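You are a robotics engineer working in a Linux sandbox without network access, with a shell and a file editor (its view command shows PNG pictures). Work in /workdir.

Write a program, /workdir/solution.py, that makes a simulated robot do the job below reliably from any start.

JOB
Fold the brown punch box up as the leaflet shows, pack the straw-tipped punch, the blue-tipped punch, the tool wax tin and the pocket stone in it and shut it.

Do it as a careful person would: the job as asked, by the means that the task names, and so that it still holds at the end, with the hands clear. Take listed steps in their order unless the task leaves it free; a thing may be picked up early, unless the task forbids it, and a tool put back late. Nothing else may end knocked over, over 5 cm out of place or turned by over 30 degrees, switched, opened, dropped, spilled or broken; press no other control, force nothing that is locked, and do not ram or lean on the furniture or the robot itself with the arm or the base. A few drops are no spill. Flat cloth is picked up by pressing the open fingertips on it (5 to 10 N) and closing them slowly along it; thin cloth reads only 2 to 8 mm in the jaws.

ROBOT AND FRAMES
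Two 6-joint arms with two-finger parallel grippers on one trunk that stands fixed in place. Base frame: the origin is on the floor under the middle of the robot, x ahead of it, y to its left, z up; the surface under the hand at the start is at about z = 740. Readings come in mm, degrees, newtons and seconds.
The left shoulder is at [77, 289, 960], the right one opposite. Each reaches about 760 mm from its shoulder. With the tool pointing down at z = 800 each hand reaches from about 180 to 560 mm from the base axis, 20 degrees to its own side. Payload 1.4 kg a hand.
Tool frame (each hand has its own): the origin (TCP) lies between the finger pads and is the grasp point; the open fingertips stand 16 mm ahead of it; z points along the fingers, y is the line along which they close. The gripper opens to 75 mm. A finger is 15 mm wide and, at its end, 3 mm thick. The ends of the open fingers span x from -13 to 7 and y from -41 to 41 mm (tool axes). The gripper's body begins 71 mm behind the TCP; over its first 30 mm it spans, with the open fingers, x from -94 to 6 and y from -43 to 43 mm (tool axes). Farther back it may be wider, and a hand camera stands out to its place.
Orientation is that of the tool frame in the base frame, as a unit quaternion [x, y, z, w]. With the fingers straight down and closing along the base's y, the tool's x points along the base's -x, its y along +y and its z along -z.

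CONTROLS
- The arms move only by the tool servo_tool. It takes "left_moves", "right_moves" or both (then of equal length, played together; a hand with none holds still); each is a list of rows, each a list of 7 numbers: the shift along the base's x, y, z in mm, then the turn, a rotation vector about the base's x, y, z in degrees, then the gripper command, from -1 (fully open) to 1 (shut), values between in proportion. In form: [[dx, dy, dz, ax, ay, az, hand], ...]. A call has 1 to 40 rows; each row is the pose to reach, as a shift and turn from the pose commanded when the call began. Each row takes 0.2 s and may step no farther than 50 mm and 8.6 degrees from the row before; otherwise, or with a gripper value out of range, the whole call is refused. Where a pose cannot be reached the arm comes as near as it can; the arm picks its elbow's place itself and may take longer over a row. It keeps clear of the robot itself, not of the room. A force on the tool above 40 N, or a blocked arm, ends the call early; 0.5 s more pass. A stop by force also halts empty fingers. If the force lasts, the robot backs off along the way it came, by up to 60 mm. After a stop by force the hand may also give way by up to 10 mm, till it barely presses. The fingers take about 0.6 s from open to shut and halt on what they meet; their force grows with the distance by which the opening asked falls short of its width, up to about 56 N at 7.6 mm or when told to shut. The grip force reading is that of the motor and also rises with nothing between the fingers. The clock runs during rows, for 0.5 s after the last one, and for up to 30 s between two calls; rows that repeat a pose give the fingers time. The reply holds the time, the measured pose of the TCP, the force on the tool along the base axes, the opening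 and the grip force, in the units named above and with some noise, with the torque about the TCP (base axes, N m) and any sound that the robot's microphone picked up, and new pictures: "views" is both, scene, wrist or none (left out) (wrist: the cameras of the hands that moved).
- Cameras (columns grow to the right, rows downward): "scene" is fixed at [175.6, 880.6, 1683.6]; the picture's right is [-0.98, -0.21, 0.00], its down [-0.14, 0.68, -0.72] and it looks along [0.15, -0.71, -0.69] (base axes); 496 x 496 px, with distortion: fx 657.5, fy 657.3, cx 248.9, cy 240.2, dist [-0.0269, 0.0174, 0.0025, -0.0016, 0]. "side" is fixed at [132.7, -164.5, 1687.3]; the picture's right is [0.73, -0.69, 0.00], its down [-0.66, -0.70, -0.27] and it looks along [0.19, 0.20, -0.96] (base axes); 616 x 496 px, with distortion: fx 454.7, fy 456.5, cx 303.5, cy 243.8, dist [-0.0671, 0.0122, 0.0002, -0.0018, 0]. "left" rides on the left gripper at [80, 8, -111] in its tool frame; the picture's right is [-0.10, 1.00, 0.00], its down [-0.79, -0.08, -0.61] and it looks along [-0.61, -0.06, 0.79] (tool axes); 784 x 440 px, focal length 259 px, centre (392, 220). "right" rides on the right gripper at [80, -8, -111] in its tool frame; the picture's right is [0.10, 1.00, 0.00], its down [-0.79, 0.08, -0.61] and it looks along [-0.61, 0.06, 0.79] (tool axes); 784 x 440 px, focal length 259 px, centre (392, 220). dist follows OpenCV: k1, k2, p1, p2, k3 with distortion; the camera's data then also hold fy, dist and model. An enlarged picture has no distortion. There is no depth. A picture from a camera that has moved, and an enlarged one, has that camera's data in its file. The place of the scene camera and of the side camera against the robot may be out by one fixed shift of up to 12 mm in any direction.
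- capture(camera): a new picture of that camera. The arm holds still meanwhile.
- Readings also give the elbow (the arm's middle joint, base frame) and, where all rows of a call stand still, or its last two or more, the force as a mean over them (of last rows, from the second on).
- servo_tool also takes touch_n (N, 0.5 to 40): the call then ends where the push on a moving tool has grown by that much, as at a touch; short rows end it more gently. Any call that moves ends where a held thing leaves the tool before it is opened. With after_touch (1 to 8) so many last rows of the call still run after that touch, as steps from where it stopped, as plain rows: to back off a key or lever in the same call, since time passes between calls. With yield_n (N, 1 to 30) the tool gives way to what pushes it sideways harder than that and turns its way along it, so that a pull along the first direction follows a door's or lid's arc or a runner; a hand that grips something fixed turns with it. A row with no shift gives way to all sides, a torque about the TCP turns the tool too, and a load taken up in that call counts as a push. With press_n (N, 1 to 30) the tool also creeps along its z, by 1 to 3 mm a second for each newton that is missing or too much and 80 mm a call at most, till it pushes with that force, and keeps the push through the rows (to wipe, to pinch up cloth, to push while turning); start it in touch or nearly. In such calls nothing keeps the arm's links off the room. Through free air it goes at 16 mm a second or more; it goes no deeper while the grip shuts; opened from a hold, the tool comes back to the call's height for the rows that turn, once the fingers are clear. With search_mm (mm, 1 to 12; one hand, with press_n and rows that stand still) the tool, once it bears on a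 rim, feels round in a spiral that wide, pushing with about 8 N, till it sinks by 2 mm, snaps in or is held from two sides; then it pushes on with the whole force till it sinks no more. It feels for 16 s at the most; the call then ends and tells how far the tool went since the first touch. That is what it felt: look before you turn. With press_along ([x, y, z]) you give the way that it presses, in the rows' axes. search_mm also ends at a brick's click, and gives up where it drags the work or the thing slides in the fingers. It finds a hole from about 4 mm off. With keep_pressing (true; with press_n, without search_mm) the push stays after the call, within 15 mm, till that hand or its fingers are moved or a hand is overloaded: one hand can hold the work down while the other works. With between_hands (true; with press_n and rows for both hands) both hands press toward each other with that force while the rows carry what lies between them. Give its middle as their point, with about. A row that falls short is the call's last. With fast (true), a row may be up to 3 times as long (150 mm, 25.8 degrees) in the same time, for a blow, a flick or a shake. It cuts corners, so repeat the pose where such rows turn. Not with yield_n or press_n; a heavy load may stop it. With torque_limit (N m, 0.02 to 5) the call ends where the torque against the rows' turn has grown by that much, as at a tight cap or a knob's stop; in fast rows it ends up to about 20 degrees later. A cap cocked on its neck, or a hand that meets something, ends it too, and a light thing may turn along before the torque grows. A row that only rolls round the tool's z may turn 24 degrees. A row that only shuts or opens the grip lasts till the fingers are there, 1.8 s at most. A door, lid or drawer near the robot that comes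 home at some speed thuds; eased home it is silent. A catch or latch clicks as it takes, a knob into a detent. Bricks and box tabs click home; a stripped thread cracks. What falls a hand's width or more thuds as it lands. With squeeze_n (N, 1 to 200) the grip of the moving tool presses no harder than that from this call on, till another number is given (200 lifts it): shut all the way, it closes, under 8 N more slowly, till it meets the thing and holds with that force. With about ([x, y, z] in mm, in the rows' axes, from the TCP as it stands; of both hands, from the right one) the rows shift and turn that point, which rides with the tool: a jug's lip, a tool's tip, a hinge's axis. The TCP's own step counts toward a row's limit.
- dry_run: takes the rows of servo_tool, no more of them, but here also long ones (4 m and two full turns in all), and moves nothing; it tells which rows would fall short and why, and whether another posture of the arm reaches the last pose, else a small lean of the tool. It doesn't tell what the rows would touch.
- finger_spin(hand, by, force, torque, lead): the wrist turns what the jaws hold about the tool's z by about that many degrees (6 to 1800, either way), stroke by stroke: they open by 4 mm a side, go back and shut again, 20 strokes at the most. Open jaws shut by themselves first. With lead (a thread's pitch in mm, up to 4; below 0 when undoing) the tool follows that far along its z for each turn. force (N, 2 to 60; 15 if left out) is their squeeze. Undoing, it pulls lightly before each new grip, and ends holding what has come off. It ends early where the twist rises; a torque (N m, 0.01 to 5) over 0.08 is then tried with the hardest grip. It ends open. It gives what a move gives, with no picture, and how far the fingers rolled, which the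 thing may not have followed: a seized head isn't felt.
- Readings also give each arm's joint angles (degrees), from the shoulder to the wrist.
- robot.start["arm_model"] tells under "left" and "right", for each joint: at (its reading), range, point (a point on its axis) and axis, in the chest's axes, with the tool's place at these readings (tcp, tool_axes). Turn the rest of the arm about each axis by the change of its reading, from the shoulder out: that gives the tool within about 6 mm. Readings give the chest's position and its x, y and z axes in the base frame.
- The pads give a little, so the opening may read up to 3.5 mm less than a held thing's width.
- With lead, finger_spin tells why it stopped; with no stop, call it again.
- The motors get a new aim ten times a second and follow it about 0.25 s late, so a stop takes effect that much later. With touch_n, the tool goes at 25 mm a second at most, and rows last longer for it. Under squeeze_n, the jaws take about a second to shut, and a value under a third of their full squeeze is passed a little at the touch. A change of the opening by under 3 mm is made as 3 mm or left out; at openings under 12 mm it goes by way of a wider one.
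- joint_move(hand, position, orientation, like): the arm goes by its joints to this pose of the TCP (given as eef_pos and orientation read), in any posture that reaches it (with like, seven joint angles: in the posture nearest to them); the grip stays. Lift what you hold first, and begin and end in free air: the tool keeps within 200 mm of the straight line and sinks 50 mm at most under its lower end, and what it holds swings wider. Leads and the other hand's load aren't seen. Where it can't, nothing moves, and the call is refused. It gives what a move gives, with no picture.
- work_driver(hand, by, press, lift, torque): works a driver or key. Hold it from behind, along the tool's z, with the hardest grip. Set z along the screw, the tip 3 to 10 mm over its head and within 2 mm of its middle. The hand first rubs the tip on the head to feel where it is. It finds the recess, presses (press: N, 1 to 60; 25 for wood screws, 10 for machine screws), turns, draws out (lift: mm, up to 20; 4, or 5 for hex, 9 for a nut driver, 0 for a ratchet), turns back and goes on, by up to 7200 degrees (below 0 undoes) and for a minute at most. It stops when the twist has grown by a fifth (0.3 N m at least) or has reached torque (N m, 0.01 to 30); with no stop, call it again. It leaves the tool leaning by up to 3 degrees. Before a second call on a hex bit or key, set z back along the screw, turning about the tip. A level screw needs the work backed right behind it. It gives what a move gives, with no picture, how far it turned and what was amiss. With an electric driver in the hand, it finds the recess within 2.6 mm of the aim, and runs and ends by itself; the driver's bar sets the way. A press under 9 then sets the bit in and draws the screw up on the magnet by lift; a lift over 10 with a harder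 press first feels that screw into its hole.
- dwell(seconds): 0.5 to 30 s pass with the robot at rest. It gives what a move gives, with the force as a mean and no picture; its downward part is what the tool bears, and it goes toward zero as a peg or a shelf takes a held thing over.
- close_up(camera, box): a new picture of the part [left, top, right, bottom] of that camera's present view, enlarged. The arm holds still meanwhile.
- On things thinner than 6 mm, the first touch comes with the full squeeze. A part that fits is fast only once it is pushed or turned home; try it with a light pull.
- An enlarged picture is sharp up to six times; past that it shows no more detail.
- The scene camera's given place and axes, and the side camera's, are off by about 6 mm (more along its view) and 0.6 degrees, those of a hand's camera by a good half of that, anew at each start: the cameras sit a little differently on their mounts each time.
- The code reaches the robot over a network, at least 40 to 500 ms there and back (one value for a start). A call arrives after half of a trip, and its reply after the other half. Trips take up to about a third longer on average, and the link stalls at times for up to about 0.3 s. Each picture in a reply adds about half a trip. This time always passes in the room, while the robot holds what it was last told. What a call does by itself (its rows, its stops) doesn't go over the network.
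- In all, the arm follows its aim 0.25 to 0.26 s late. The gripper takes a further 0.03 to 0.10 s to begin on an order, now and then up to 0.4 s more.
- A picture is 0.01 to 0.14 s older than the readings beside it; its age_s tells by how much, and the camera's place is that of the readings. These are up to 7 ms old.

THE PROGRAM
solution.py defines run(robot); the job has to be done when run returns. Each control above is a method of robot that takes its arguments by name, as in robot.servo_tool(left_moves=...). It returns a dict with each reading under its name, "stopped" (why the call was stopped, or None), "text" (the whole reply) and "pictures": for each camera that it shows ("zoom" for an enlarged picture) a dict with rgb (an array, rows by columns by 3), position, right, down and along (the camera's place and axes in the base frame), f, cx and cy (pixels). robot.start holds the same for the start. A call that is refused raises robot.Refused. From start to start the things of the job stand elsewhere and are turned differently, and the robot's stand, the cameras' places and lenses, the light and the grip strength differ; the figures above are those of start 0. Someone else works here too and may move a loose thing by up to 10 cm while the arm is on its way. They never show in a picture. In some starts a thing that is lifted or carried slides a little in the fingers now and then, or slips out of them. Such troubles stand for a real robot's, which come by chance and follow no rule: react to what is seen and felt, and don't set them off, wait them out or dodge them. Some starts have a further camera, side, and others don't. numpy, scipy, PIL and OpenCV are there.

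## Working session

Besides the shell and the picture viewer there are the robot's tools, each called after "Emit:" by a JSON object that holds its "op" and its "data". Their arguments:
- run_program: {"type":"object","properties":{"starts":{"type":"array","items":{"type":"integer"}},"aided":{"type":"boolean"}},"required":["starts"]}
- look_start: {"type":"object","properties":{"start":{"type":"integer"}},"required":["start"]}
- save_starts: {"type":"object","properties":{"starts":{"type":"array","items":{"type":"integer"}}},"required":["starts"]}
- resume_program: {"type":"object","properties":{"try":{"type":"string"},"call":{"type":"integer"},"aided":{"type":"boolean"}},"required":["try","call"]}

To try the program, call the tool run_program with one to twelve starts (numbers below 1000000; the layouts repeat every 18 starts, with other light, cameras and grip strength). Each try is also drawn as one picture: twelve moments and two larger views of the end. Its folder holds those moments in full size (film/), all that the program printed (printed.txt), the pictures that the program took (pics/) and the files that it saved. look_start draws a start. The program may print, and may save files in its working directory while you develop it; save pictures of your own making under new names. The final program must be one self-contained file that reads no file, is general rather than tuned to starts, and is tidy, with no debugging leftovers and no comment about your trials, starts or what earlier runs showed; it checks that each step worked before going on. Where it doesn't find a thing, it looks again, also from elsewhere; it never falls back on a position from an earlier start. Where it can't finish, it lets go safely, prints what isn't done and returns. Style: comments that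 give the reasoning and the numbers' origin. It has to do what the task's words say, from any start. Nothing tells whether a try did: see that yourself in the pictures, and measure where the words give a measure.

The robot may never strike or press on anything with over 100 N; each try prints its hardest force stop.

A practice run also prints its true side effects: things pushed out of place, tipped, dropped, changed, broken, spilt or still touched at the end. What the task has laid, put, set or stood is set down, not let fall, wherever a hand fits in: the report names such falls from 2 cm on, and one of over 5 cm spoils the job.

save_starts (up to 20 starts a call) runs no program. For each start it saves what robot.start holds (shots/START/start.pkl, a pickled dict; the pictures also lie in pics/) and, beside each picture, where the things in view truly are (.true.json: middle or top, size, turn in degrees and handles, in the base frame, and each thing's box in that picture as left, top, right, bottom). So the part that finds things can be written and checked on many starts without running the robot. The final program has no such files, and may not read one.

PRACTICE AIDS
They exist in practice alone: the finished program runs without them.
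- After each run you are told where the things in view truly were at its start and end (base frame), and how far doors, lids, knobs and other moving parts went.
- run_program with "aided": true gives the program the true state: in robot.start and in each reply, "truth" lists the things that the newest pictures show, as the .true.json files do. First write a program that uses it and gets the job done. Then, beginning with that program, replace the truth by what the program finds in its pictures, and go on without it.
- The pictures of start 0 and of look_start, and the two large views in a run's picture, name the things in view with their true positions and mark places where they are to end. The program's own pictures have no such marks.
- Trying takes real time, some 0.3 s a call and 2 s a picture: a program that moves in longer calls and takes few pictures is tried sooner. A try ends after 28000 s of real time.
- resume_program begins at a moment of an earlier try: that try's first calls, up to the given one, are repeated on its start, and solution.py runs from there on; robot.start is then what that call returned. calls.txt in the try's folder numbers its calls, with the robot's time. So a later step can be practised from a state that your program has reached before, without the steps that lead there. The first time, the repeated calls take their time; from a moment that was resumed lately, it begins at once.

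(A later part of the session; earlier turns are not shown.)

```bash
cd /workdir; wc -l src/*; cat src/d_rig.py
```

```text
      0 src/__pycache__
     83 src/a_geom.py
    158 src/b_box.py
    259 src/c_view.py
    315 src/d_rig.py
     69 src/e_cal.py
    102 src/f_things.py
    238 src/g_bench.py
    265 src/h_carry.py
    341 src/i_fold.py
     90 src/j_job.py
   1920 total
from c_view import *
# ----------------------------------------------------------------------------------------------
# The arms. Their joints are soft springs, so a wanted force is asked for by aiming past the
# contact, and the lag that friction causes is added to each joint's aim in advance.
# ----------------------------------------------------------------------------------------------
TIP = vec(0.5, 0, 16)                                    # the fingertips' middle, tool frame
JOINTS = [0, 1, 3, 4, 5, 6]                              # the third of the seven listed is rigid
STIFFNESS = np.array([80, 80, 80, 10, 10, 10.0])         # N m a radian, from pressing on the table
FRICTION = np.array([0.13, 0.31, 0.2, 0.32, 0.23, 0.2])  # degrees of lag, from moves in free air
GIVE = np.array([0.05, 0.05, 0.1, 0.55, 0.35, 0.5])      # degrees a N m, unseen by the readings
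FULL_OPENING = 75.0
# What the calibration finds for each arm: six joint offsets, the shoulder's shift and tilt, and
# the hand camera's shift and turn. The trunk bows forward by a degree under the arms.
USUAL_ERRORS = np.r_[np.zeros(9), 0, -1, 0, np.zeros(6)]
ERROR_SPREAD = np.r_[0.8, 0.8, 0.8, 2.5, 2.5, 2.5, 6, 4, 3, 0.4, 0.5, 0.4, 3, 3, 3, 0.35, 0.35, 0.35]


class Aim:
    """A waypoint: fingertip, tool axes, opening and the force to exert. None keeps a value."""

    def __init__(self, tip=None, axes=None, opening=None, force=None):
        self.tip, self.axes, self.opening, self.force = tip, axes, opening, force

    def after(self, earlier):
        return Aim(*(old if new is None else new for new, old in zip(vars(self).values(), vars(earlier).values())))


class Chain:
    """An arm's joint axes and its tool at the joint angles `zero`."""

    def __init__(self, zero, points, axes, tcp, tool):
        self.zero, self.points, self.axes, self.tcp, self.tool = zero, points, axes, tcp, tool

    def moved(self, shift, tilt):
        R, shoulder = turn(tilt), self.points[0]
        return Chain(self.zero, (self.points - shoulder) @ R.T + shoulder + shift, self.axes @ R.T,
                     R @ (self.tcp - shoulder) + shoulder + shift, R @ self.tool)

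    def at(self, q):
        """TCP, tool axes, Jacobian (mm and radians a radian) and joint places at these angles."""
        R, t, axes, points = np.eye(3), ZERO, [], []
        for axis, point, angle in zip(self.axes, self.points, q - self.zero):
            axes.append(R @ axis)
            points.append(R @ point + t)
            step = turn(axis * angle)
            t, R = t + R @ (point - step @ point), R @ step
        tcp, axes, points = R @ self.tcp + t, np.array(axes), np.array(points)
        return tcp, R @ self.tool, np.vstack([np.cross(axes, tcp - points).T, axes.T]), points

    def solve(self, tcp, R, q):
        """Joint angles near q for this pose, and whether they reach it."""
        weights = np.repeat([1.0, 200.0], 3)
        for _ in range(15):
            here, axes, J, _ = self.at(q)
            miss = np.r_[tcp - here, np.radians(turn_of(R @ axes.T))] * weights
            if abs(miss).max() < 0.05:
                break
            J = J * weights[:, None]
            step = np.linalg.solve(J.T @ J + 30 * np.eye(6), J.T @ miss)
            q = q + np.degrees(step) * min(1, 0.5 / abs(step).max())
            q[2] = max(q[2], 12)  # the elbow must not flip over
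        return q, np.linalg.norm(miss) < 1

    def weight_torques(self, q):
        """N m at each joint from the arm's own weight, with rough masses for its links."""
        tcp, R, J, p = self.at(q)
        centres = np.array([p[0], (p[1] + p[2]) / 2, (p[2] + p[3]) / 2, p[4], p[5], tcp + R @ vec(-42, 0, -95)])
        moments = ((centres - p[:, None]) * np.triu([0, 1.5, 1.0, 0.5, 0.4, 0.6])[..., None]).sum(1)
        return (np.cross(moments, -9.81e-3 * UP) * J[3:].T).sum(1)


class Arm:
    """`told` is the arm as the robot reckons it, `real` as the calibration finds it."""

    def __init__(self, hand, start):
        model = start["arm_model"][hand]
        chest = np.array(start["chest position"]) - TABLE_TOP
        self.hand = hand
        self.limits = np.array(model["range"])[JOINTS].T
        self.told = Chain(np.array(model["at"])[JOINTS], np.array(model["point"])[JOINTS] + chest,
                          unit(np.array(model["axis"])[JOINTS]), np.array(model["tcp"]) + chest,
                          Rotation.from_matrix(np.array(model["tool_axes"]).T).as_matrix())
        self.sliding = np.zeros(6)
        self.correct(USUAL_ERRORS)
        self.read(start)
        self.commanded, self.asked = self.joints, self.opening
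        camera = View(start["pictures"][hand])
        tcp, R = self.told.at(self.joints)[:2]
        self.mount = R.T @ (camera.place - tcp), R.T @ camera.axes
        self.anchor()

    def correct(self, errors):
        self.errors = errors
        self.real = self.told.moved(errors[6:9], errors[9:12])

    def misreading(self, q):
        """True minus read joint angles in free air."""
        return self.errors[:6] + GIVE * self.told.weight_torques(q)

    def read(self, reply):
        R = Rotation.from_quat(reply[self.hand + "_orientation"]).as_matrix()
        seed = np.array(reply[self.hand + "_joint angles"])[JOINTS]
        self.joints = self.told.solve(np.array(reply[self.hand + "_eef_pos"]) - TABLE_TOP, R, seed)[0]
        self.opening = reply[self.hand + "_opening"]

    @property
    def load(self):
        """N m that the joints exert on whatever holds the hand back from its aim."""
        return STIFFNESS * np.radians(self.commanded - self.trim - FRICTION * self.sliding - self.joints)

    @property
    def force(self):
        """The force that the fingertips exert. The wrist's joints have the least friction and tell the most."""
        _, R, J, _ = self.real.at(self.true_joints)
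        doubt = STIFFNESS * np.radians(FRICTION)
        levers = (J[:3].T + np.cross(J[3:].T, R @ TIP)) / 1000
        return np.linalg.lstsq(levers / doubt[:, None], self.load / doubt, rcond=None)[0]

    @property
    def true_joints(self):
        return self.joints + self.misreading(self.joints) - GIVE * self.load

    @property
    def pose(self):
        tcp, R = self.real.at(self.true_joints)[:2]
        return tcp + R @ TIP, R

    @property
    def tip(self):
        return self.pose[0]

    def camera(self, q):
        """The hand camera's true place and axes at these true joint angles."""
        tcp, R = self.real.at(q)[:2]
        return tcp + R @ (self.mount[0] + self.errors[12:15]), R @ turn(self.errors[15:]) @ self.mount[1]

    def anchor(self):
        """In free air: what the joints now lack of their command is sag, to be made up for from here on."""
        self.trim = self.commanded - FRICTION * self.sliding - self.joints
        self.planned = self.true_joints
        self.aim = Aim(*self.pose, self.asked, ZERO)

    def azimuth(self, p):
        """The heading of p from the arm's upright first axis. The wrist rolls 118 to each side of it."""
        return heading(p - self.real.points[0])

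    def rough_posture(self, tip, yaw):
        """A half stretched arm, turned toward the tip, with the hand pointing down at this yaw."""
        azimuth = self.azimuth(tip)
        return np.array([azimuth * self.told.axes[0, 2], 50, 90, 50, 90, wrap(yaw - azimuth) * np.sign(self.told.axes[5, 2])])

    def posture(self, tip, R, seed):
        """True joint angles for a fingertip pose, or None. Where the arm is too short or its
        wrist near its stop, the hand leans toward the shoulder as little as will do. The roll may
        fall a few degrees short."""
        for _ in range(30):
            q, reached = self.real.solve(tip - R @ TIP, R, seed)
            read = q - self.misreading(q)
            reached &= read[2] > 28
            if reached and read[3] < 84.5:
                beyond = read - np.clip(read, self.limits[0] + 3, self.limits[1] - 3)
                return None if beyond[:5].any() or abs(beyond[5]) > 8 else q - beyond
            lean = max(0.3, (read[3] - 84.3) * 0.4) if reached else 3
            R = turn(np.cross(bearing(self.azimuth(tip)), UP) * lean) @ R
        return None

    def command(self, q, force):
        """The joint angles to ask for so that the arm comes to q and pushes with this force."""
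        _, R, J, _ = self.real.at(q)
        torques = J.T @ np.r_[force, np.cross(R @ TIP, force)] / 1000
        return q - self.misreading(q) + np.degrees(torques / STIFFNESS) + GIVE * torques + self.trim


class Rig:
    """Both arms and the cameras."""

    def __init__(self, robot):
        self.robot = robot
        self.arms = {hand: Arm(hand, robot.start) for hand in HANDS}
        self.table_colours = {name: View(p).table for name, p in robot.start["pictures"].items()}
        self.fixed_cameras = [name for name in self.table_colours if name not in HANDS]
        self.clicks = 0

    def call(self, control, **arguments):
        try:
            reply = getattr(self.robot, control)(**arguments)
        except self.robot.Refused as refusal:
            raise Trouble(f"{control} was refused: {refusal}") from None
        if "left_eef_pos" in reply:
            for arm in self.arms.values():
                arm.read(reply)
        self.clicks += sum(line.count("click") for line in reply["text"].splitlines() if line.startswith("heard"))
        return reply

    def relative_rows(self, hand, commands):
        """The robot's rows for these joint commands and openings."""
        arm = self.arms[hand]
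        origin, axes = arm.told.at(arm.commanded)[:2]
        return [np.r_[tcp - origin, turn_of(R @ axes.T), np.clip(1 - 2 * command[6] / FULL_OPENING, -1, 1)].tolist()
                for command in commands for tcp, R in [arm.told.at(command[:6])[:2]]]

    def split(self, steps):
        """A row may step 50 mm and 8.6 degrees, so longer steps are cut up."""
        before, rows = {hand: np.r_[self.arms[hand].commanded, self.arms[hand].asked] for hand in steps[0]}, []
        for step in steps:
            poses = [(self.arms[hand].told.at(before[hand][:6]), self.arms[hand].told.at(step[hand][:6])) for hand in step]
            size = max(max(np.linalg.norm(b[0] - a[0]) / 45, np.linalg.norm(turn_of(b[1] @ a[1].T)) / 8) for a, b in poses)
            rows += [{hand: before[hand] + (step[hand] - before[hand]) * s for hand in step}
                     for s in np.linspace(0, 1, int(size) + 2)[1:]]
            before = step
        return rows

    def send(self, steps, **options):
        """Plays steps, each of which gives joint commands and an opening for the moving hands."""
        while steps:
            steps = self.split(steps)
            part = steps[:40]
            moves = {hand + "_moves": self.relative_rows(hand, [step[hand] for step in part]) for hand in part[0]}
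            reply = self.call("servo_tool", **moves, **options)
            for hand, command in part[-1].items():
                self.arms[hand].commanded, self.arms[hand].asked = command[:6], command[6]
            slip = re.search(r"row (\d+).*left the tool", reply["stopped"] or "")
            shortfall = max(map(float, re.findall(r"short by ([\d.]+) mm", reply["text"])), default=0)
            # After any stop the robot counts from where both hands have got to.
            if slip:
                # Card that shifts between the fingers passes for a slip, so the move goes on.
                held = {hand: np.r_[arm.commanded, arm.asked] for hand, arm in self.arms.items()}
                steps = [{**held, **step} for step in steps[int(slip[1]):] or steps[-1:]]
                for arm in self.arms.values():
                    arm.commanded = arm.joints
            elif reply["stopped"] or shortfall > 15:
                for arm in self.arms.values():
                    arm.commanded, arm.sliding = arm.joints, np.zeros(6)
                    arm.anchor()
                raise Trouble(reply["stopped"] or "a pose was out of reach")
            else:
                steps = steps[40:]

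    def plan(self, paths, pace):
        """Rows of (joint command, opening) for each hand, and the state that they end in."""
        rows = {hand: [] for hand in paths}
        state = {hand: (self.arms[hand].aim, self.arms[hand].planned, self.arms[hand].sliding) for hand in paths}
        for i in range(max(map(len, paths.values()))):
            legs = {hand: (state[hand][0], path[min(i, len(path) - 1)].after(state[hand][0]))
                    for hand, path in paths.items()}
            count = int(np.ceil(max(max(np.linalg.norm(b.tip - a.tip) / pace,
                                        np.linalg.norm(turn_of(b.axes @ a.axes.T)) / 7,
                                        np.linalg.norm(b.force - a.force) / 2.5,
                                        abs(b.opening - a.opening) / 25, 1) for a, b in legs.values())))
            for hand, (a, b) in legs.items():
                arm, (_, q, sliding) = self.arms[hand], state[hand]
                for s in np.arange(1, count + 1) / count:
                    R = turn(turn_of(b.axes @ a.axes.T) * s) @ a.axes
                    previous, q = q, arm.posture(a.tip + (b.tip - a.tip) * s, R, q)
                    if q is None:
                        raise Trouble(f"the {hand} hand cannot reach {b.tip.round()}")
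                    sliding = np.clip(sliding + (q - previous) / 0.15, -1, 1)
                    command = arm.command(q, a.force + (b.force - a.force) * s) + FRICTION * sliding
                    rows[hand].append(np.r_[command, a.opening + (b.opening - a.opening) * s])
                state[hand] = b, q, sliding
        return rows, state

    def move(self, paths, pace=30, hold=1):
        """Moves the hands together through their waypoints, at `pace` mm a row."""
        rows, state = self.plan(paths, pace)
        steps = [dict(zip(rows, commands)) for commands in zip(*rows.values())]
        self.send(steps + steps[-1:] * hold)
        for hand in paths:
            self.arms[hand].aim, self.arms[hand].planned, self.arms[hand].sliding = state[hand]

    def go(self, hand, *path, **options):
        self.move({hand: path}, **options)

    def travel(self, goals, height):
        """Takes the hands to their goals by way of `height`, and settles them there."""
        paths = {}
        for hand, goal in goals.items():
            arm = self.arms[hand]
            here, goal = arm.aim, goal.after(arm.aim)
            up, above = (at_height(aim.tip, max(aim.tip[2], height)) for aim in (here, goal))
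            if np.linalg.norm((goal.tip - here.tip)[:2]) < 20 and np.linalg.norm(turn_of(goal.axes @ here.axes.T)) < 20:
                up = above = (here.tip + goal.tip) / 2
            middle, roll = (up + above) / 2, turn_of(goal.axes @ here.axes.T)
            # The short way round can lead through the wrist's stop; the way by its middle cannot.
            halfway = turn(roll / 2) @ here.axes if np.linalg.norm(roll) < 110 else attitude(arm.azimuth(middle))
            # The arm trails its aim and would cut the corner, so it waits a row before it goes down.
            paths[hand] = [Aim(up, force=ZERO), Aim(middle, halfway), Aim(above, goal.axes, goal.opening), Aim(), goal]
        self.move(paths, pace=35)
        self.settle(*goals)

    def settle(self, *hands):
        """In free air: closes the gap between where the fingertips are and where they should be."""
        wanted = {hand: self.arms[hand].aim for hand in hands}
        for attempt in range(3):
            for hand in hands:
                self.arms[hand].anchor()
            if attempt == 2 or all(np.linalg.norm(wanted[h].tip - self.arms[h].tip) < 1.5 for h in hands):
                break
            self.move({hand: [wanted[hand]] for hand in hands})

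    def jaws(self, hand, opening, squeeze=200, rows=4):
        """Works the fingers alone: on card, closing them during a move can pass for a slip."""
        arm = self.arms[hand]
        arm.asked = arm.aim.opening = opening
        self.send([{hand: np.r_[arm.commanded, opening]}] * rows, squeeze_n=squeeze)
        return arm.opening

    def view(self, camera, picture=None):
        picture = picture or self.call("capture", camera=camera)["pictures"][camera]
        view = View(picture, self.table_colours[camera])
        if camera in HANDS:
            view.place, view.axes = self.arms[camera].camera(self.arms[camera].true_joints)
        return view

wc: src/__pycache__: Is a directory
```

```bash
cd /workdir; cat src/h_carry.py
```

```text
from g_bench import *
# ----------------------------------------------------------------------------------------------
# Carrying the things, and dragging the flat blank.
# ----------------------------------------------------------------------------------------------
# Corners of the hand camera, the gripper's rail and its motor, in the tool frame.
HAND_CORNERS = np.array([(x, y, z) for x, width, z in ((100, 25, -105), (100, 25, -135), (6, 43, -71), (-99, 43, -56),
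                                                       (-75, 30, -170), (-15, 30, -170)) for y in (-width, width)])
CHEST_FRONT = 182          # the robot's chest overhangs the table up to x = 170
GRIP_HEIGHT = 3            # fingertips over the surface when they hold a thing
TABLE_GRID = np.dstack([*np.mgrid[150:720:5, -520:460:5], np.zeros((114, 196))])
# Where the hands come down flat beside the box (x from, to; y from, to): at both sides, and at
# the front and the lid.
HAND_LANES = [(305, 445, -280, 280), (360, 497, -370, 315)]
# Pairs of opposite points (u, v) on the flat blank's cut edges: at its sides, and at its ends.
CLAMPS = np.array([((u, 120), (u, -120)) for u in (0, -40, 40, -75, 75)] + [((264, v), (-159, v)) for v in (0, -20, 20, -40, 40)])


def cells(points):
    return np.round((points[..., :2] - TABLE_GRID[0, 0, :2]) / 5).astype(np.int32)


def widened(mask, margin):
    return cv2.dilate(mask.astype(np.uint8), disc(round(margin / 5))) > 0


def covered(outlines, margin):
    """The cells of the table grid within `margin` of these outlines."""
    mask = np.zeros(TABLE_GRID.shape[:2], np.uint8)
    for outline in outlines:
        cv2.fillPoly(mask, [cells(outline)[:, ::-1].copy()], 1)
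    return widened(mask, margin)


def touches(mask, points):
    row, column = np.moveaxis(np.clip(cells(points), 0, np.array(mask.shape) - 1), -1, 0)
    return mask[row, column].any(-1)


class Carrier(Bench):
    def sight(self, thing, views, floor=0.0):
        """Updates the thing's place from the view that shows it best, if any does."""
        merit, centre, yaw = max((spot_thing(view, thing, floor) for view in views), key=lambda found: found[0])
        if merit > 0:
            thing.centre, thing.yaw = centre, yaw
        return merit > 0

    def find(self, thing):
        for views in self.outlooks():
            if self.sight(thing, views) or self.sight(thing, [self.rig.view(name) for name in self.rig.fixed_cameras]):
                return
        raise Unfinished(f"the {thing.name} cannot be found")

    def survey(self, views):
        """Places the things, and notes where the pictures show something else than table."""
        for thing in self.things:
            if not self.sight(thing, views):
                self.find(thing)
        wood = [lookup(colour_map(view, "wood"), view.project(TABLE_GRID), np.nan) for view in views]
        bare = np.nansum(wood, 0) > np.maximum(1.5, 0.3 * np.isfinite(wood).sum(0))
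        self.off_table = ~(bare | covered([thing.footprint() for thing in self.things], 20))

    def drag_route(self):
        """Places of the blank on its way to FOR_SIDES, at most 75 degrees apart. A lid that points
        at the robot is swung round by the left, where it has to go later anyway."""
        start = np.r_[self.box.centre[:2], wrap(self.box.yaw - 75) + 75]
        stops = [start] + [stop for stop in ((410, -50, 117), (352, -50, 57)) if stop[2] < start[2] - 15] + [FOR_SIDES]
        legs = [np.linspace(a, b, int(abs(b[2] - a[2]) / 75) + 2)[1:] for a, b in zip(stops, stops[1:])]
        return np.vstack([start, *legs])

    def in_use(self):
        """The cells that the box or a low hand will pass over."""
        route = np.vstack([self.drag_route(), TRAY_ROUTE])
        outlines = [outline for a, b in zip(route, route[1:]) for place in np.linspace(a, b, 6)
                    for outline in Box().placed(*place).outlines()]
        outlines += [Box().placed(*place).outlines()[0] for place in (FOR_BACK, *FOR_WING.values(), FOR_FLAP, FOR_PACKING)]
        lanes = [np.array([(x0, y0), (x0, y1), (x1, y1), (x1, y0)]) for x0, x1, y0, y1 in HAND_LANES]
        return covered(outlines, 15) | covered(lanes, 0)

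    def parking_places(self, thing, hand):
        """Free places (centre, yaw) out of the way, near by and within easy reach."""
        taken = widened(self.in_use(), 5) | covered([other.footprint() for other in self.things if other is not thing], 25)
        places = []
        for margin, yaw in product((20, 10), (0,) if thing.round else (0, 90)):
            barred = taken | widened(self.off_table, margin)
            centres = TABLE_GRID[(TABLE_GRID[..., 0] > 270) & (TABLE_GRID @ OWN_SIDE[hand] > 100) & ~barred]
            centres = centres[~touches(barred, centres[:, None] + thing.outline() @ turn(UP * yaw).T)]
            if len(centres):
                stretch = np.linalg.norm((centres - self.arms[hand].real.points[0])[:, :2], axis=1)
                cost = np.linalg.norm(centres - thing.centre, axis=1) + 3 * np.maximum(0, abs(stretch - 375) - 95) - 15 * margin
                places.append((cost.min(), centres[cost.argmin()], None if thing.round else yaw))
        return [place[1:] for place in sorted(places, key=lambda place: place[0])]

    def strain(self, hand, tip, axes):
        """By how many degrees the arm has to lean the hand off `axes` to get there; infinite where
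        it cannot, or where the hand would meet the chest."""
        arm = self.arms[hand]
        seed = arm.rough_posture(tip, heading(axes[:, 1]) - 90)
        q = arm.posture(tip, axes, seed) if abs(seed[5]) < 108 else None
        if q is None:
            return np.inf
        tcp, R = arm.real.at(q)[:2]
        corners = tcp + HAND_CORNERS @ R.T
        if corners[:, 0].min() < CHEST_FRONT or corners[:, 2].min() < 22:
            return np.inf
        return np.linalg.norm(turn_of(R @ axes.T))

    def choose_grasp(self, thing, hand, places):
        """The hand's axes at the thing and at the place to put it, and that place. The hand may
        pitch about its closing line; leaning any other way sets one finger down before the other."""
        others = covered([other.footprint() for other in self.things if other is not thing and not other.packed], 0)
        best, tip = (np.inf,), at_height(thing.centre, GRIP_HEIGHT)
        for yaw in range(0, 360, 30) if thing.round else (thing.yaw, thing.yaw + 180):
            fingers = tip + np.array([(x, y * (thing.width / 2 + 14), 0) for x in (-8, 15) for y in (-1, 1)]) @ turn(UP * yaw).T
            for lean, toward in [(pitch, bearing(yaw)) for pitch in (0, -12, 12, -24, 24, -35)] + [(15, X), (28, X)]:
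                axes = attitude(yaw, lean, toward)
                cost = 0.3 * abs(lean) + 2 * np.degrees(abs(axes[2, 1])) + 30 * touches(others, fingers)
                cost += 2 * self.strain(hand, tip, axes) if cost < best[0] else np.inf
                for rank, (centre, lie) in enumerate(places):
                    for end_yaw in (yaw,) if lie is None else (lie, lie + 180):
                        end = turn(UP * (end_yaw - yaw)) @ axes
                        if cost < best[0]:
                            total = cost + 3 * rank + 0.03 * abs(wrap(end_yaw - yaw)) + self.strain(hand, centre + GRIP_HEIGHT * UP, end)
                            best = min(best, (total, axes, end, centre), key=lambda option: option[0])
        if best[0] == np.inf:
            raise Trouble(f"the {hand} hand has no way to take the {thing.name}")
        return best[1:]

    def pick(self, thing, hand, places):
        """Grips the thing, and returns the hand's axes for putting it down, and where. It looks
        twice on the way down, and begins again if the thing has been moved."""
        def stays():
            centre, yaw = thing.centre, thing.yaw
            if not self.sight(thing, [self.rig.view(hand)]):
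                raise Trouble(f"the {thing.name} is not where it was")
            return np.linalg.norm(thing.centre - centre) < 15 and abs(wrap(thing.yaw - yaw, 180)) < 10

        for _ in range(4):
            axes, end, place = self.choose_grasp(thing, hand, places)
            self.over(hand, at_height(thing.centre, 70), axes, FULL_OPENING)
            yaw = thing.yaw
            if stays():
                centre, axes = thing.centre, turn(UP * wrap(thing.yaw - yaw, 180)) @ axes
                self.rig.go(hand, Aim(at_height(centre, 28), axes, thing.width + 24), pace=20)
                self.rig.settle(hand)
                if stays():
                    self.rig.go(hand, Aim(at_height((centre + thing.centre) / 2, GRIP_HEIGHT)), pace=12)
                    self.held.add(hand)
                    self.rig.jaws(hand, 0, 30, rows=6)
                    return end, place
        raise Trouble(f"the {thing.name} does not stay where it is seen")

    def holds(self, thing, hand):
        """The pads give, so a held thing reads about 1.5 mm thinner than it is."""
        return abs(self.arms[hand].opening - thing.width + 1.5) < 5

    def set_down(self, thing, hand, place):
        self.rig.go(hand, Aim(place + 12 * UP), pace=15)
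        self.rig.go(hand, Aim(place + (GRIP_HEIGHT - 1) * UP), pace=6, hold=2)
        self.let_go(hand, thing.width + 9)
        thing.centre = place + thing.height / 2 * UP

    def carry(self, thing, hand, places, via=(), wall=0):
        """Carries the thing by way of the points `via`, and from the last one on over a `wall`.
        It goes as low as what it crosses allows, so that one that slips hardly falls."""
        def bring(*path, pace=25):
            self.rig.go(hand, *path, pace=pace)
            if not self.holds(thing, hand):
                raise Trouble(f"the {thing.name} is not between the fingers")
            thing.centre = at_height(arm.tip, thing.height / 2)

        arm = self.arms[hand]
        axes, place = self.pick(thing, hand, places)
        stops, first_axes = np.array([thing.centre, *(via or [place])]), arm.aim.axes
        swept = covered([stops[i:i + 2] for i in range(len(stops) - 1)], thing.length / 2 + 10)
        stops[:, 2] = 52 if (swept & self.off_table).any() else 30
        path, height = [Aim(stop) for stop in stops[:-1]], max(stops[0, 2], wall + 16)
        if np.linalg.norm(turn_of(axes @ first_axes.T)) > 110:
            middle = stops[-2:].mean(0)
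            path.append(Aim(middle, attitude(arm.azimuth(middle))))
        try:
            bring(Aim(stops[0]), pace=15)
            bring(*path, Aim(stops[-1], axes))
            bring(Aim(at_height(stops[-1], height)), Aim(at_height(place, height)))
            self.rig.settle(hand)
            if wall:
                self.glance(hand)
        except Trouble:
            if self.holds(thing, hand):
                self.rig.travel({hand: Aim(stops[0], first_axes)}, height)
                self.set_down(thing, hand, at_height(stops[0], 0))
            raise
        thing.yaw += heading(axes[:, 1]) - heading(first_axes[:, 1])
        self.set_down(thing, hand, place)

    def clear_bench(self):
        """Sets aside whatever lies where the box or a hand has to go."""
        parked = []
        for _ in range(4 * len(self.things)):
            used = self.in_use()
            in_the_way = [thing for thing in self.things if thing not in parked and touches(used, thing.footprint())]
            if not in_the_way:
                return
            # The farthest first, since it may lie where a nearer one is to go.
            thing = max(in_the_way, key=lambda t: t.centre[0])
            hand = "left" if thing.centre[1] > 0 else "right"
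            try:
                self.stand_by(OTHER[hand])
                self.carry(thing, hand, self.parking_places(thing, hand))
                place = thing.centre
                if not self.sight(thing, [self.rig.view(hand)]):
                    self.find(thing)
                parked += [thing] * int(np.linalg.norm(thing.centre - place) < 15)
            except Trouble as trouble:
                print(f"clearing the bench: {trouble}; trying again")
                self.free_hands()
                self.find(thing)
        raise Unfinished("clearing the bench")

    def clamp_aims(self, clamp, leg, place, gap=3, z=0, press=3.5, squeeze=4):
        """Each fingertip `gap` outside its edge of the blank, when that is at `place` on this leg."""
        box, halfway, aims = self.box.placed(*place), self.box.placed(*np.mean(leg, 0)), {}
        for hand, point, across in zip(HANDS, clamp, clamp - clamp[::-1]):
            out = bearing(box.yaw + heading(across))
            yaw, azimuth = self.along_panel(hand, halfway.spot(*point), halfway.yaw + heading(across) - 90)
            yaw = np.clip(yaw + box.yaw - halfway.yaw, azimuth - 90, azimuth + 90)
            aims[hand] = Aim(box.spot(*point, z) + gap * out, attitude(yaw), 0, -press * UP - squeeze * out)
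        return aims

    def choose_clamp(self):
        """The edges to hold, and how far along the route they will do. Upright hands work best
        from x = 290 to 510, and with the left one well to the left."""
        start, goal = self.drag_route()[:2]
        options = []
        for clamp, share in product([*CLAMPS, *CLAMPS[:, ::-1]], (1, 0.6, 0.3)):
            leg, faults = (start, start + (goal - start) * share), [50 * (1 - share)]
            for aims in (self.clamp_aims(clamp, leg, place) for place in leg):
                faults += [100 - (aims["left"].tip - aims["right"].tip)[1], *(abs(aim.tip[0] - 400) - 110 for aim in aims.values())]
                faults += [2 * self.strain(hand, aim.tip, aim.axes) for hand, aim in aims.items()]
            options.append((np.linalg.norm(np.maximum(faults, 0)), clamp, leg[1]))
        return min(options, key=lambda option: option[0])[1:]

    def drag(self):
        """Two fingertips on the table clamp the flat blank by opposite edges and slide it one leg
        of its way. Pressing on top would not do: card grips the table about as well as a finger."""
        def through(*stages):
            aims = [self.clamp_aims(clamp, (start, goal), *stage) for stage in stages]
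            self.rig.move({hand: [both[hand] for both in aims] for hand in HANDS}, pace=9, hold=2)

        clamp, goal = self.choose_clamp()
        start = self.drag_route()[0]
        self.rig.travel(self.clamp_aims(clamp, (start, goal), start, 11, 45, 0, 0), self.clearance)
        self.glance("right")
        start, asked = self.drag_route()[0], goal
        through((start, 11, 10, 0, 0), (start, 11, 0, 0, 0), (start, 11, 0, 3.5, 0))
        through((start, 3, 0, 3.5, 0), (start, 3, 0, 3.5, 2), *[(place,) for place in np.linspace(start, goal, 6)])
        # The table's friction holds the fingertips back, so they aim past the goal by what is missing.
        for _ in range(4):
            left, right = (arm.tip for arm in self.arms.values())
            yaw = heading(left - right) - heading(clamp[0] - clamp[1])
            self.box = Box((left + right) / 2 - turn(UP * yaw) @ vec(*clamp.mean(0)), yaw)
            if self.is_at(goal, 0.5):
                break
            asked = asked + 0.7 * wrap(goal - self.box.place)
            through((asked,))
        self.rig.move({hand: [Aim(arm.tip + 2 * UP, force=ZERO), Aim(arm.tip + 30 * UP)] for hand, arm in self.arms.items()}, pace=10)
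```

```bash
cd /workdir; cat src/g_bench.py src/j_job.py
```

```text
from f_things import *
# ----------------------------------------------------------------------------------------------
# The bench: looking, and the holds that every fold needs.
# ----------------------------------------------------------------------------------------------
# Places of the box (x, y, yaw). Each is where the hands can lean as that step needs without
# meeting the robot's chest (x under 170) or the leaflet (x over 600).
FOR_SIDES = (330, 0, 0)
FOR_FRONT = (385, -50, 90)
TRAY_ROUTE = [FOR_SIDES, (330, -40, 20), (355, -50, 50), FOR_FRONT]
FOR_BACK = (385, -110, 90)
FOR_WING = {"left": (458, -108, 102), "right": (420, -60, 114)}
FOR_FLAP = (400, -125, 105)
FOR_PACKING = (380, -50, 30)

# Calibration poses of the left hand (x, y, z, yaw, lean), mirrored for the right. They spread
# over the work area and work every joint. The right hand goes through them in another order.
CALIBRATION_POSES = [(330, 130, 110, 0, 0), (420, 20, 90, 0, 35), (340, 220, 70, 0, 50), (400, 30, 110, -70, 15),
                     (360, 230, 110, 55, 10), (330, -10, 120, -30, 10), (450, 230, 80, -20, 10),
                     (380, 130, 70, 0, 52), (300, 140, 70, -50, 25), (450, -30, 80, -40, 30), (400, 250, 130, 0, 30)]
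RIGHT_ORDER = [0, 2, 1, 4, 3, 6, 5, 7, 8, 10, 9]
# From where each hand looks when the usual view does not do: shifts in x, outward and up.
OUTLOOKS = [(0, 0, 0), (70, 60, 30), (-50, 100, 60), (110, -40, 30)]


class Unfinished(Exception):
    """A step has failed for good."""


class Bench:
    def __init__(self, robot):
        self.rig = Rig(robot)
        self.arms = self.rig.arms
        self.things = things_to_pack()
        self.box = Box(vec(400, 0))
        self.unsure = {}
        self.held = set()
        self.off_table = None
        self.squared = False

    def angle(self, name):
        return self.box.angles[name]

    @property
    def locked(self):
        """Each of the two tabs clicks as it takes."""
        return self.rig.clicks >= 2

    @property
    def clearance(self):
        return max(70, max(outline[:, 2].max() for outline in self.box.outlines()) + 35)

    def over(self, hand, tip, axes, opening=0):
        self.rig.travel({hand: Aim(tip, axes, opening)}, self.clearance)

    def watch_aim(self, hand, outlook=OUTLOOKS[0]):
        """Beside and above the box. The hand camera sees from 90 mm behind the tips to 130 ahead."""
        x, outward, up = outlook
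        middle = self.box.spot(25, 0)
        tip = vec(np.clip(middle[0] + x, 330, 455), np.clip(middle[1], -70, 70), max(120, self.clearance) + up)
        return Aim(tip + OWN_SIDE[hand] * (150 + outward), attitude(), FULL_OPENING)

    def stand_by(self, hand, outward=90):
        self.rig.travel({hand: self.watch_aim(hand, (0, outward, 0))}, self.clearance)

    def outlooks(self):
        """Pairs of hand pictures, each from a new place."""
        for outlook in OUTLOOKS:
            try:
                self.rig.travel({hand: self.watch_aim(hand, outlook) for hand in HANDS}, self.clearance)
            except Trouble:
                self.free_hands()
            yield [self.rig.view(hand) for hand in HANDS]

    def measure(self, views, reach=0):
        """Updates the box from these pictures; false if they do not show it near where it was."""
        if self.locked:
            self.box = self.box.bent(LOCKED)
            self.unsure = {name: span for name, span in self.unsure.items() if name not in LOCKED}
        box = locate_box(views, self.box, self.unsure, reach)
        count, share = agreement(views, box)
        if count < 35 * len(views) or share < 0.5:
            return False
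        # One picture leaves some doubt about the creases, which the next pair of them settles.
        self.box, self.unsure = box, self.unsure if len(views) == 1 else {}
        return True

    def look(self):
        for views in self.outlooks():
            if self.measure(views) or self.measure(views, 130):
                return
        raise Unfinished("the box cannot be made out")

    def glance(self, hand):
        """The last look before a touch: someone may have moved the box while the hand was on its way."""
        before = self.box
        if not self.measure([self.rig.view(hand)]) or not self.is_at(before.place, 1.3):
            self.box = before
            raise Trouble("the box is not where it was")

    def expect(self, name, angle, low, high):
        """Notes that a crease is about to be worked: where it should come to rest, and where it might."""
        self.box = self.box.bent({name: angle})
        self.unsure[name] = (low, high)

    def persist(self, what, act, done, tries=4):
        """Does a step until a look shows it done."""
        for attempt in range(tries):
            if done():
                return
            try:
                act(attempt)
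            except Trouble as trouble:
                print(f"{what}: {trouble}; trying again")
                self.free_hands()
            self.look()
        if not done():
            raise Unfinished(what)

    def free_hands(self):
        """Takes off all force, lets go and draws each hand back the way its fingers point."""
        for hand in sorted(HANDS, key=lambda h: -self.arms[h].tip[2]):
            arm = self.arms[hand]
            for _ in range(2):
                try:
                    self.rig.go(hand, Aim(*arm.pose, force=ZERO), pace=15)
                    if hand in self.held:
                        self.rig.jaws(hand, min(FULL_OPENING, arm.opening + 20))
                        self.held.remove(hand)
                    tip, R = arm.pose
                    if tip[2] < self.clearance:
                        self.rig.go(hand, Aim(tip - 50 * R[:, 2] + 10 * UP), pace=15)
                    break
                except Trouble:
                    continue

    # ------------------------------------------------------------------------------------------
    # Calibration
    def find_blank(self):
        """The flat blank, anywhere on the table, in whichever camera shows it best."""
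        pictures = self.rig.robot.start["pictures"]
        views, outlooks = [self.rig.view(name, picture) for name, picture in pictures.items()], self.outlooks()
        while views:
            found = []
            for view in views:
                box = search_box(view, Box(vec(400, 0)), NAMES, 200, 10, np.arange(0, 360, 6))
                box = search_box(view, box, NAMES, 12, 4, np.arange(-6, 7, 2))
                box = fit_box([view], box, (5, 2), (20, 8), {})[0]
                count, share = agreement([view], box)
                found.append((share * (count > 60), box))
            share, box = max(found, key=lambda pair: pair[0])
            if share > 0.7:
                return box
            views = next(outlooks, None)
        raise Unfinished("the flat box cannot be found")

    def calibrate(self):
        for attempt in range(3):
            self.box = self.find_blank()
            shift, sightings = (at_height(self.box.centre, 0) - vec(380, 0)) / 2, []
            for numbers in zip(range(len(RIGHT_ORDER)), RIGHT_ORDER):
                goals = {}
                for hand, number in zip(HANDS, numbers):
                    (x, y, z, yaw, lean), side = CALIBRATION_POSES[number], OWN_SIDE[hand]
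                    tip = np.maximum(vec(x, y * side[1], z) + shift, vec(310, -np.inf))
                    goals[hand] = [Aim(tip, attitude(yaw * side[1], lean, side), FULL_OPENING)]
                try:
                    self.rig.move(goals, hold=2)
                except Trouble:
                    continue
                for hand in HANDS:
                    sightings.append(Sighting(self.arms[hand], self.rig.view(hand)))
                    known = sum(s.good and s.arm.hand == hand for s in sightings)
                    sightings[-1].measure(self.box, 72 if known < 2 else 18)
                self.box = fit_arms(self.arms, sightings, self.box)[0]
            for sighting in sightings:
                sighting.measure(self.box, 0)
            self.box, agreeing = fit_arms(self.arms, sightings, self.box)
            for arm in self.arms.values():
                arm.anchor()
            # A blank that was moved meanwhile leaves many pictures in disagreement.
            if all(sum(s.arm.hand == hand for s in agreeing) >= 8 - attempt for hand in HANDS):
                return [s.view for s in agreeing]
        raise Unfinished("the hands cannot be calibrated on the flat box")

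    # ------------------------------------------------------------------------------------------
    # Holds
    def along_panel(self, hand, place, direction, middle=0):
        """The hand's yaw that lays the fingers' flat on an upright panel that points that way.
        Of the two that do, it is the one nearest the wrist's middle after turning by `middle`."""
        azimuth = self.arms[hand].azimuth(place)
        return azimuth + wrap(direction + middle - azimuth, 180) - middle, azimuth

    def pin(self, hand, u, v, lean, force, pitch=0):
        """Holds the card down with the shut fingertips. The wrist leans to the hand's own side,
        and by `pitch` toward the robot, which lifts the gripper's rail over upright walls."""
        self.over(hand, self.box.spot(u, v, 62), turn(-Y * pitch) @ facing(OWN_SIDE[hand], lean))
        self.glance(hand)
        self.rig.go(hand, Aim(self.box.spot(u, v, 12)), Aim(self.box.spot(u, v, 2.5)), Aim(force=-force * UP), pace=12)

    def unpin(self, hand):
        """A loaded wrist gives; leaning on as the load comes off keeps the tips from dragging."""
        tip, R = self.arms[hand].pose
        leaned = turn(unit(np.cross(R[:, 2], UP)) * 7) @ R
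        self.rig.go(hand, Aim(tip, leaned, force=-6 * UP), Aim(tip + 3 * UP, force=ZERO), Aim(tip - 85 * R[:, 2]), pace=15)

    def pinch(self, hand, place, axes, opening=36, squeeze=40):
        """Takes an upright wall between the fingers. `place` gives the point from the latest box."""
        self.over(hand, place() - 55 * axes[:, 2], axes, opening)
        self.glance(hand)
        self.rig.go(hand, Aim(place() - 40 * axes[:, 2]), Aim(place()), pace=12)
        self.held.add(hand)
        if not 0.3 < self.rig.jaws(hand, 0, squeeze) < 14:
            raise Trouble("the fingers did not close on the card")

    def let_go(self, hand, opening=28):
        arm = self.arms[hand]
        self.rig.go(hand, Aim(force=ZERO))
        self.rig.jaws(hand, opening)
        self.held.discard(hand)
        self.rig.go(hand, Aim(arm.aim.tip - 65 * arm.aim.axes[:, 2]), pace=20)

    def slide(self, hand, *places):
        """Slides the box that the hand holds over the table through these places."""
        arm, start = self.arms[hand], self.box
        path, last = [Aim(force=ZERO)], start.place
        for place in places:
            change = np.r_[place[:2] - last[:2], wrap(place[2] - last[2])]
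            for x, y, yaw in np.linspace(last, last + change, int(abs(change[2]) / 12) + 2)[1:]:
                R = turn(UP * (yaw - start.yaw))
                path.append(Aim(vec(x, y, CARD / 2) + R @ (arm.aim.tip - start.centre), R @ arm.aim.axes))
            last = last + change
        self.box = start.placed(*last)
        self.rig.go(hand, *path, pace=14, hold=2)

    def is_at(self, place, slack=1.0):
        return (abs(wrap(self.box.place - place)) < slack * vec(12, 12, 4)).all()


from i_fold import *
# ----------------------------------------------------------------------------------------------
# Packing and shutting.
# ----------------------------------------------------------------------------------------------
class Job(Folder):
    def in_box(self, thing):
        u, v, _ = ((thing.footprint() - self.box.centre) @ turn(UP * self.box.yaw)).T
        return -62 < u.min() and u.max() < 68 and abs(v).max() < 80

    def pack_thing(self, thing, attempt):
        self.move_box(FOR_PACKING)
        if attempt:
            self.find(thing)
        if self.in_box(thing):
            thing.packed = True
            return
        u, v, _ = (thing.centre - self.box.centre) @ turn(UP * self.box.yaw)
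        hand = "left" if v > 0 else "right"
        self.stand_by(OTHER[hand])
        # Round the raised lid, and up only just before the wall.
        middle, via = self.box.spot(0, 0), [self.box.spot(60, np.sign(v) * 210)] * int(u > 60)
        outside = at_height([thing.centre, *via][-1], 0) - middle
        via.append(middle + unit(outside) * min(165, np.linalg.norm(outside)))
        self.carry(thing, hand, [(self.box.spot(*thing.berth, CARD), self.box.yaw + 90)], via, WALL)
        thing.packed = self.sight(thing, [self.rig.view(hand)], CARD) and self.in_box(thing)

    def pack(self):
        for thing in self.things:
            self.persist(f"packing the {thing.name}", partial(self.pack_thing, thing), lambda: thing.packed, 6)

    def shut_lid(self, attempt):
        """The left finger brings the lid over; the right one bends the flap back until its edge
        clears the front wall, and the lid goes down with flap and wings inside."""
        self.move_box(FOR_FRONT)
        rig, box, rear = self.rig, self.box, self.box.rear

        def on_lid(wall, lid, u, lean, force, forward=0, gap=3.5):
            bent = box.bent({"back wall": wall, "lid": lid})
            return Aim(bent.point("lid", u, 0, -gap), facing(rear, lean), 0, force * bent.inward("lid") - forward * rear)

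        def on_flap(lid, flap, force, gap=3.5):
            bent = box.bent({"back wall": 90, "lid": lid, "flap": flap})
            return Aim(bent.point("flap", 257, 0, -gap), facing(-rear, np.interp(flap, [56, 104], [40, 55])), 0,
                       force * bent.inward("flap"))

        wall, lid, flap = (self.angle(name) for name in ("back wall", "lid", "flap"))
        self.over("right", box.spot(-72, 0, 12), facing(-rear, 55))
        self.over("left", on_lid(wall, lid, 235, 62, 0, gap=75).tip + 30 * rear, facing(rear, 62))
        rig.go("left", on_lid(wall, lid, 215, 62, 0, gap=25), pace=15)
        self.expect("back wall", 88, 20, 95)
        self.expect("lid", 90, 0, 100)
        self.expect("flap", 85, 30, 100)
        rig.go("left", on_lid(wall, lid, 215, 62, 0), on_lid(60, 13, 205, 58, 1.2), on_lid(80, 25, 190, 52, 1.8),
               on_lid(88, 40, 180, 48, 2.5), on_lid(90, 52, 175, 42, 3), on_lid(90, 62, 175, 38, 3.3), pace=8, hold=3)
        ready = on_flap(59, flap, 0, gap=20)
        rig.go("right", Aim(box.spot(-110, 0, 60)), Aim(ready.tip - 30 * rear, ready.axes), ready, pace=15)
        rig.settle("right")
        rig.go("right", on_flap(59, flap, 1), pace=5)
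        for flap, lid, push, press in ((70, 61, 3, 3), (85, 62, 4, 3), (100, 63, 5, 3), (115, 64, 5.5, 3),
                                       (116, 70, 5.5, 3.5), (112, 77, 5.5, 4), (105, 80, 5, 5)):
            # The left finger takes up the right one's push, which would open the back wall.
            tuck = on_flap(lid, flap, push)
            rig.move({"right": [tuck], "left": [on_lid(90, lid, 175, 38, press, max(0, tuck.force @ rear - 2))]}, pace=5)
        rig.move({"right": [Aim(box.spot(-54, 0, 49), force=2 * rear)], "left": [on_lid(90, 85, 175, 38, 7, 1)]}, pace=5, hold=2)
        tip = self.arms["right"].tip
        rig.move({"right": [Aim(tip - 3 * rear, force=ZERO), Aim(tip - 30 * rear + 12 * UP)],
                  "left": [on_lid(90, 80, 175, 38, 6, 2)]}, pace=6, hold=2)
        rig.go("left", on_lid(90, 90, 175, 35, 5, 2), pace=5, hold=3)
        rig.go("left", Aim(force=ZERO), Aim(self.arms["left"].aim.tip + 60 * UP + 30 * rear), pace=8)

    def is_shut(self):
        return self.angle("back wall") > 80 and self.angle("back wall") + self.angle("lid") > 168

    def do(self):
        self.survey(self.calibrate())
        self.clear_bench()
        self.look()
        self.fold()
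        self.pack()
        self.persist("shutting the lid", self.shut_lid, self.is_shut)


def run(robot):
    job = Job(robot)
    try:
        job.do()
        print("The box is folded, packed and shut.")
    except (Unfinished, Trouble) as failure:
        job.free_hands()
        print(f"Not done: {failure}.")
```

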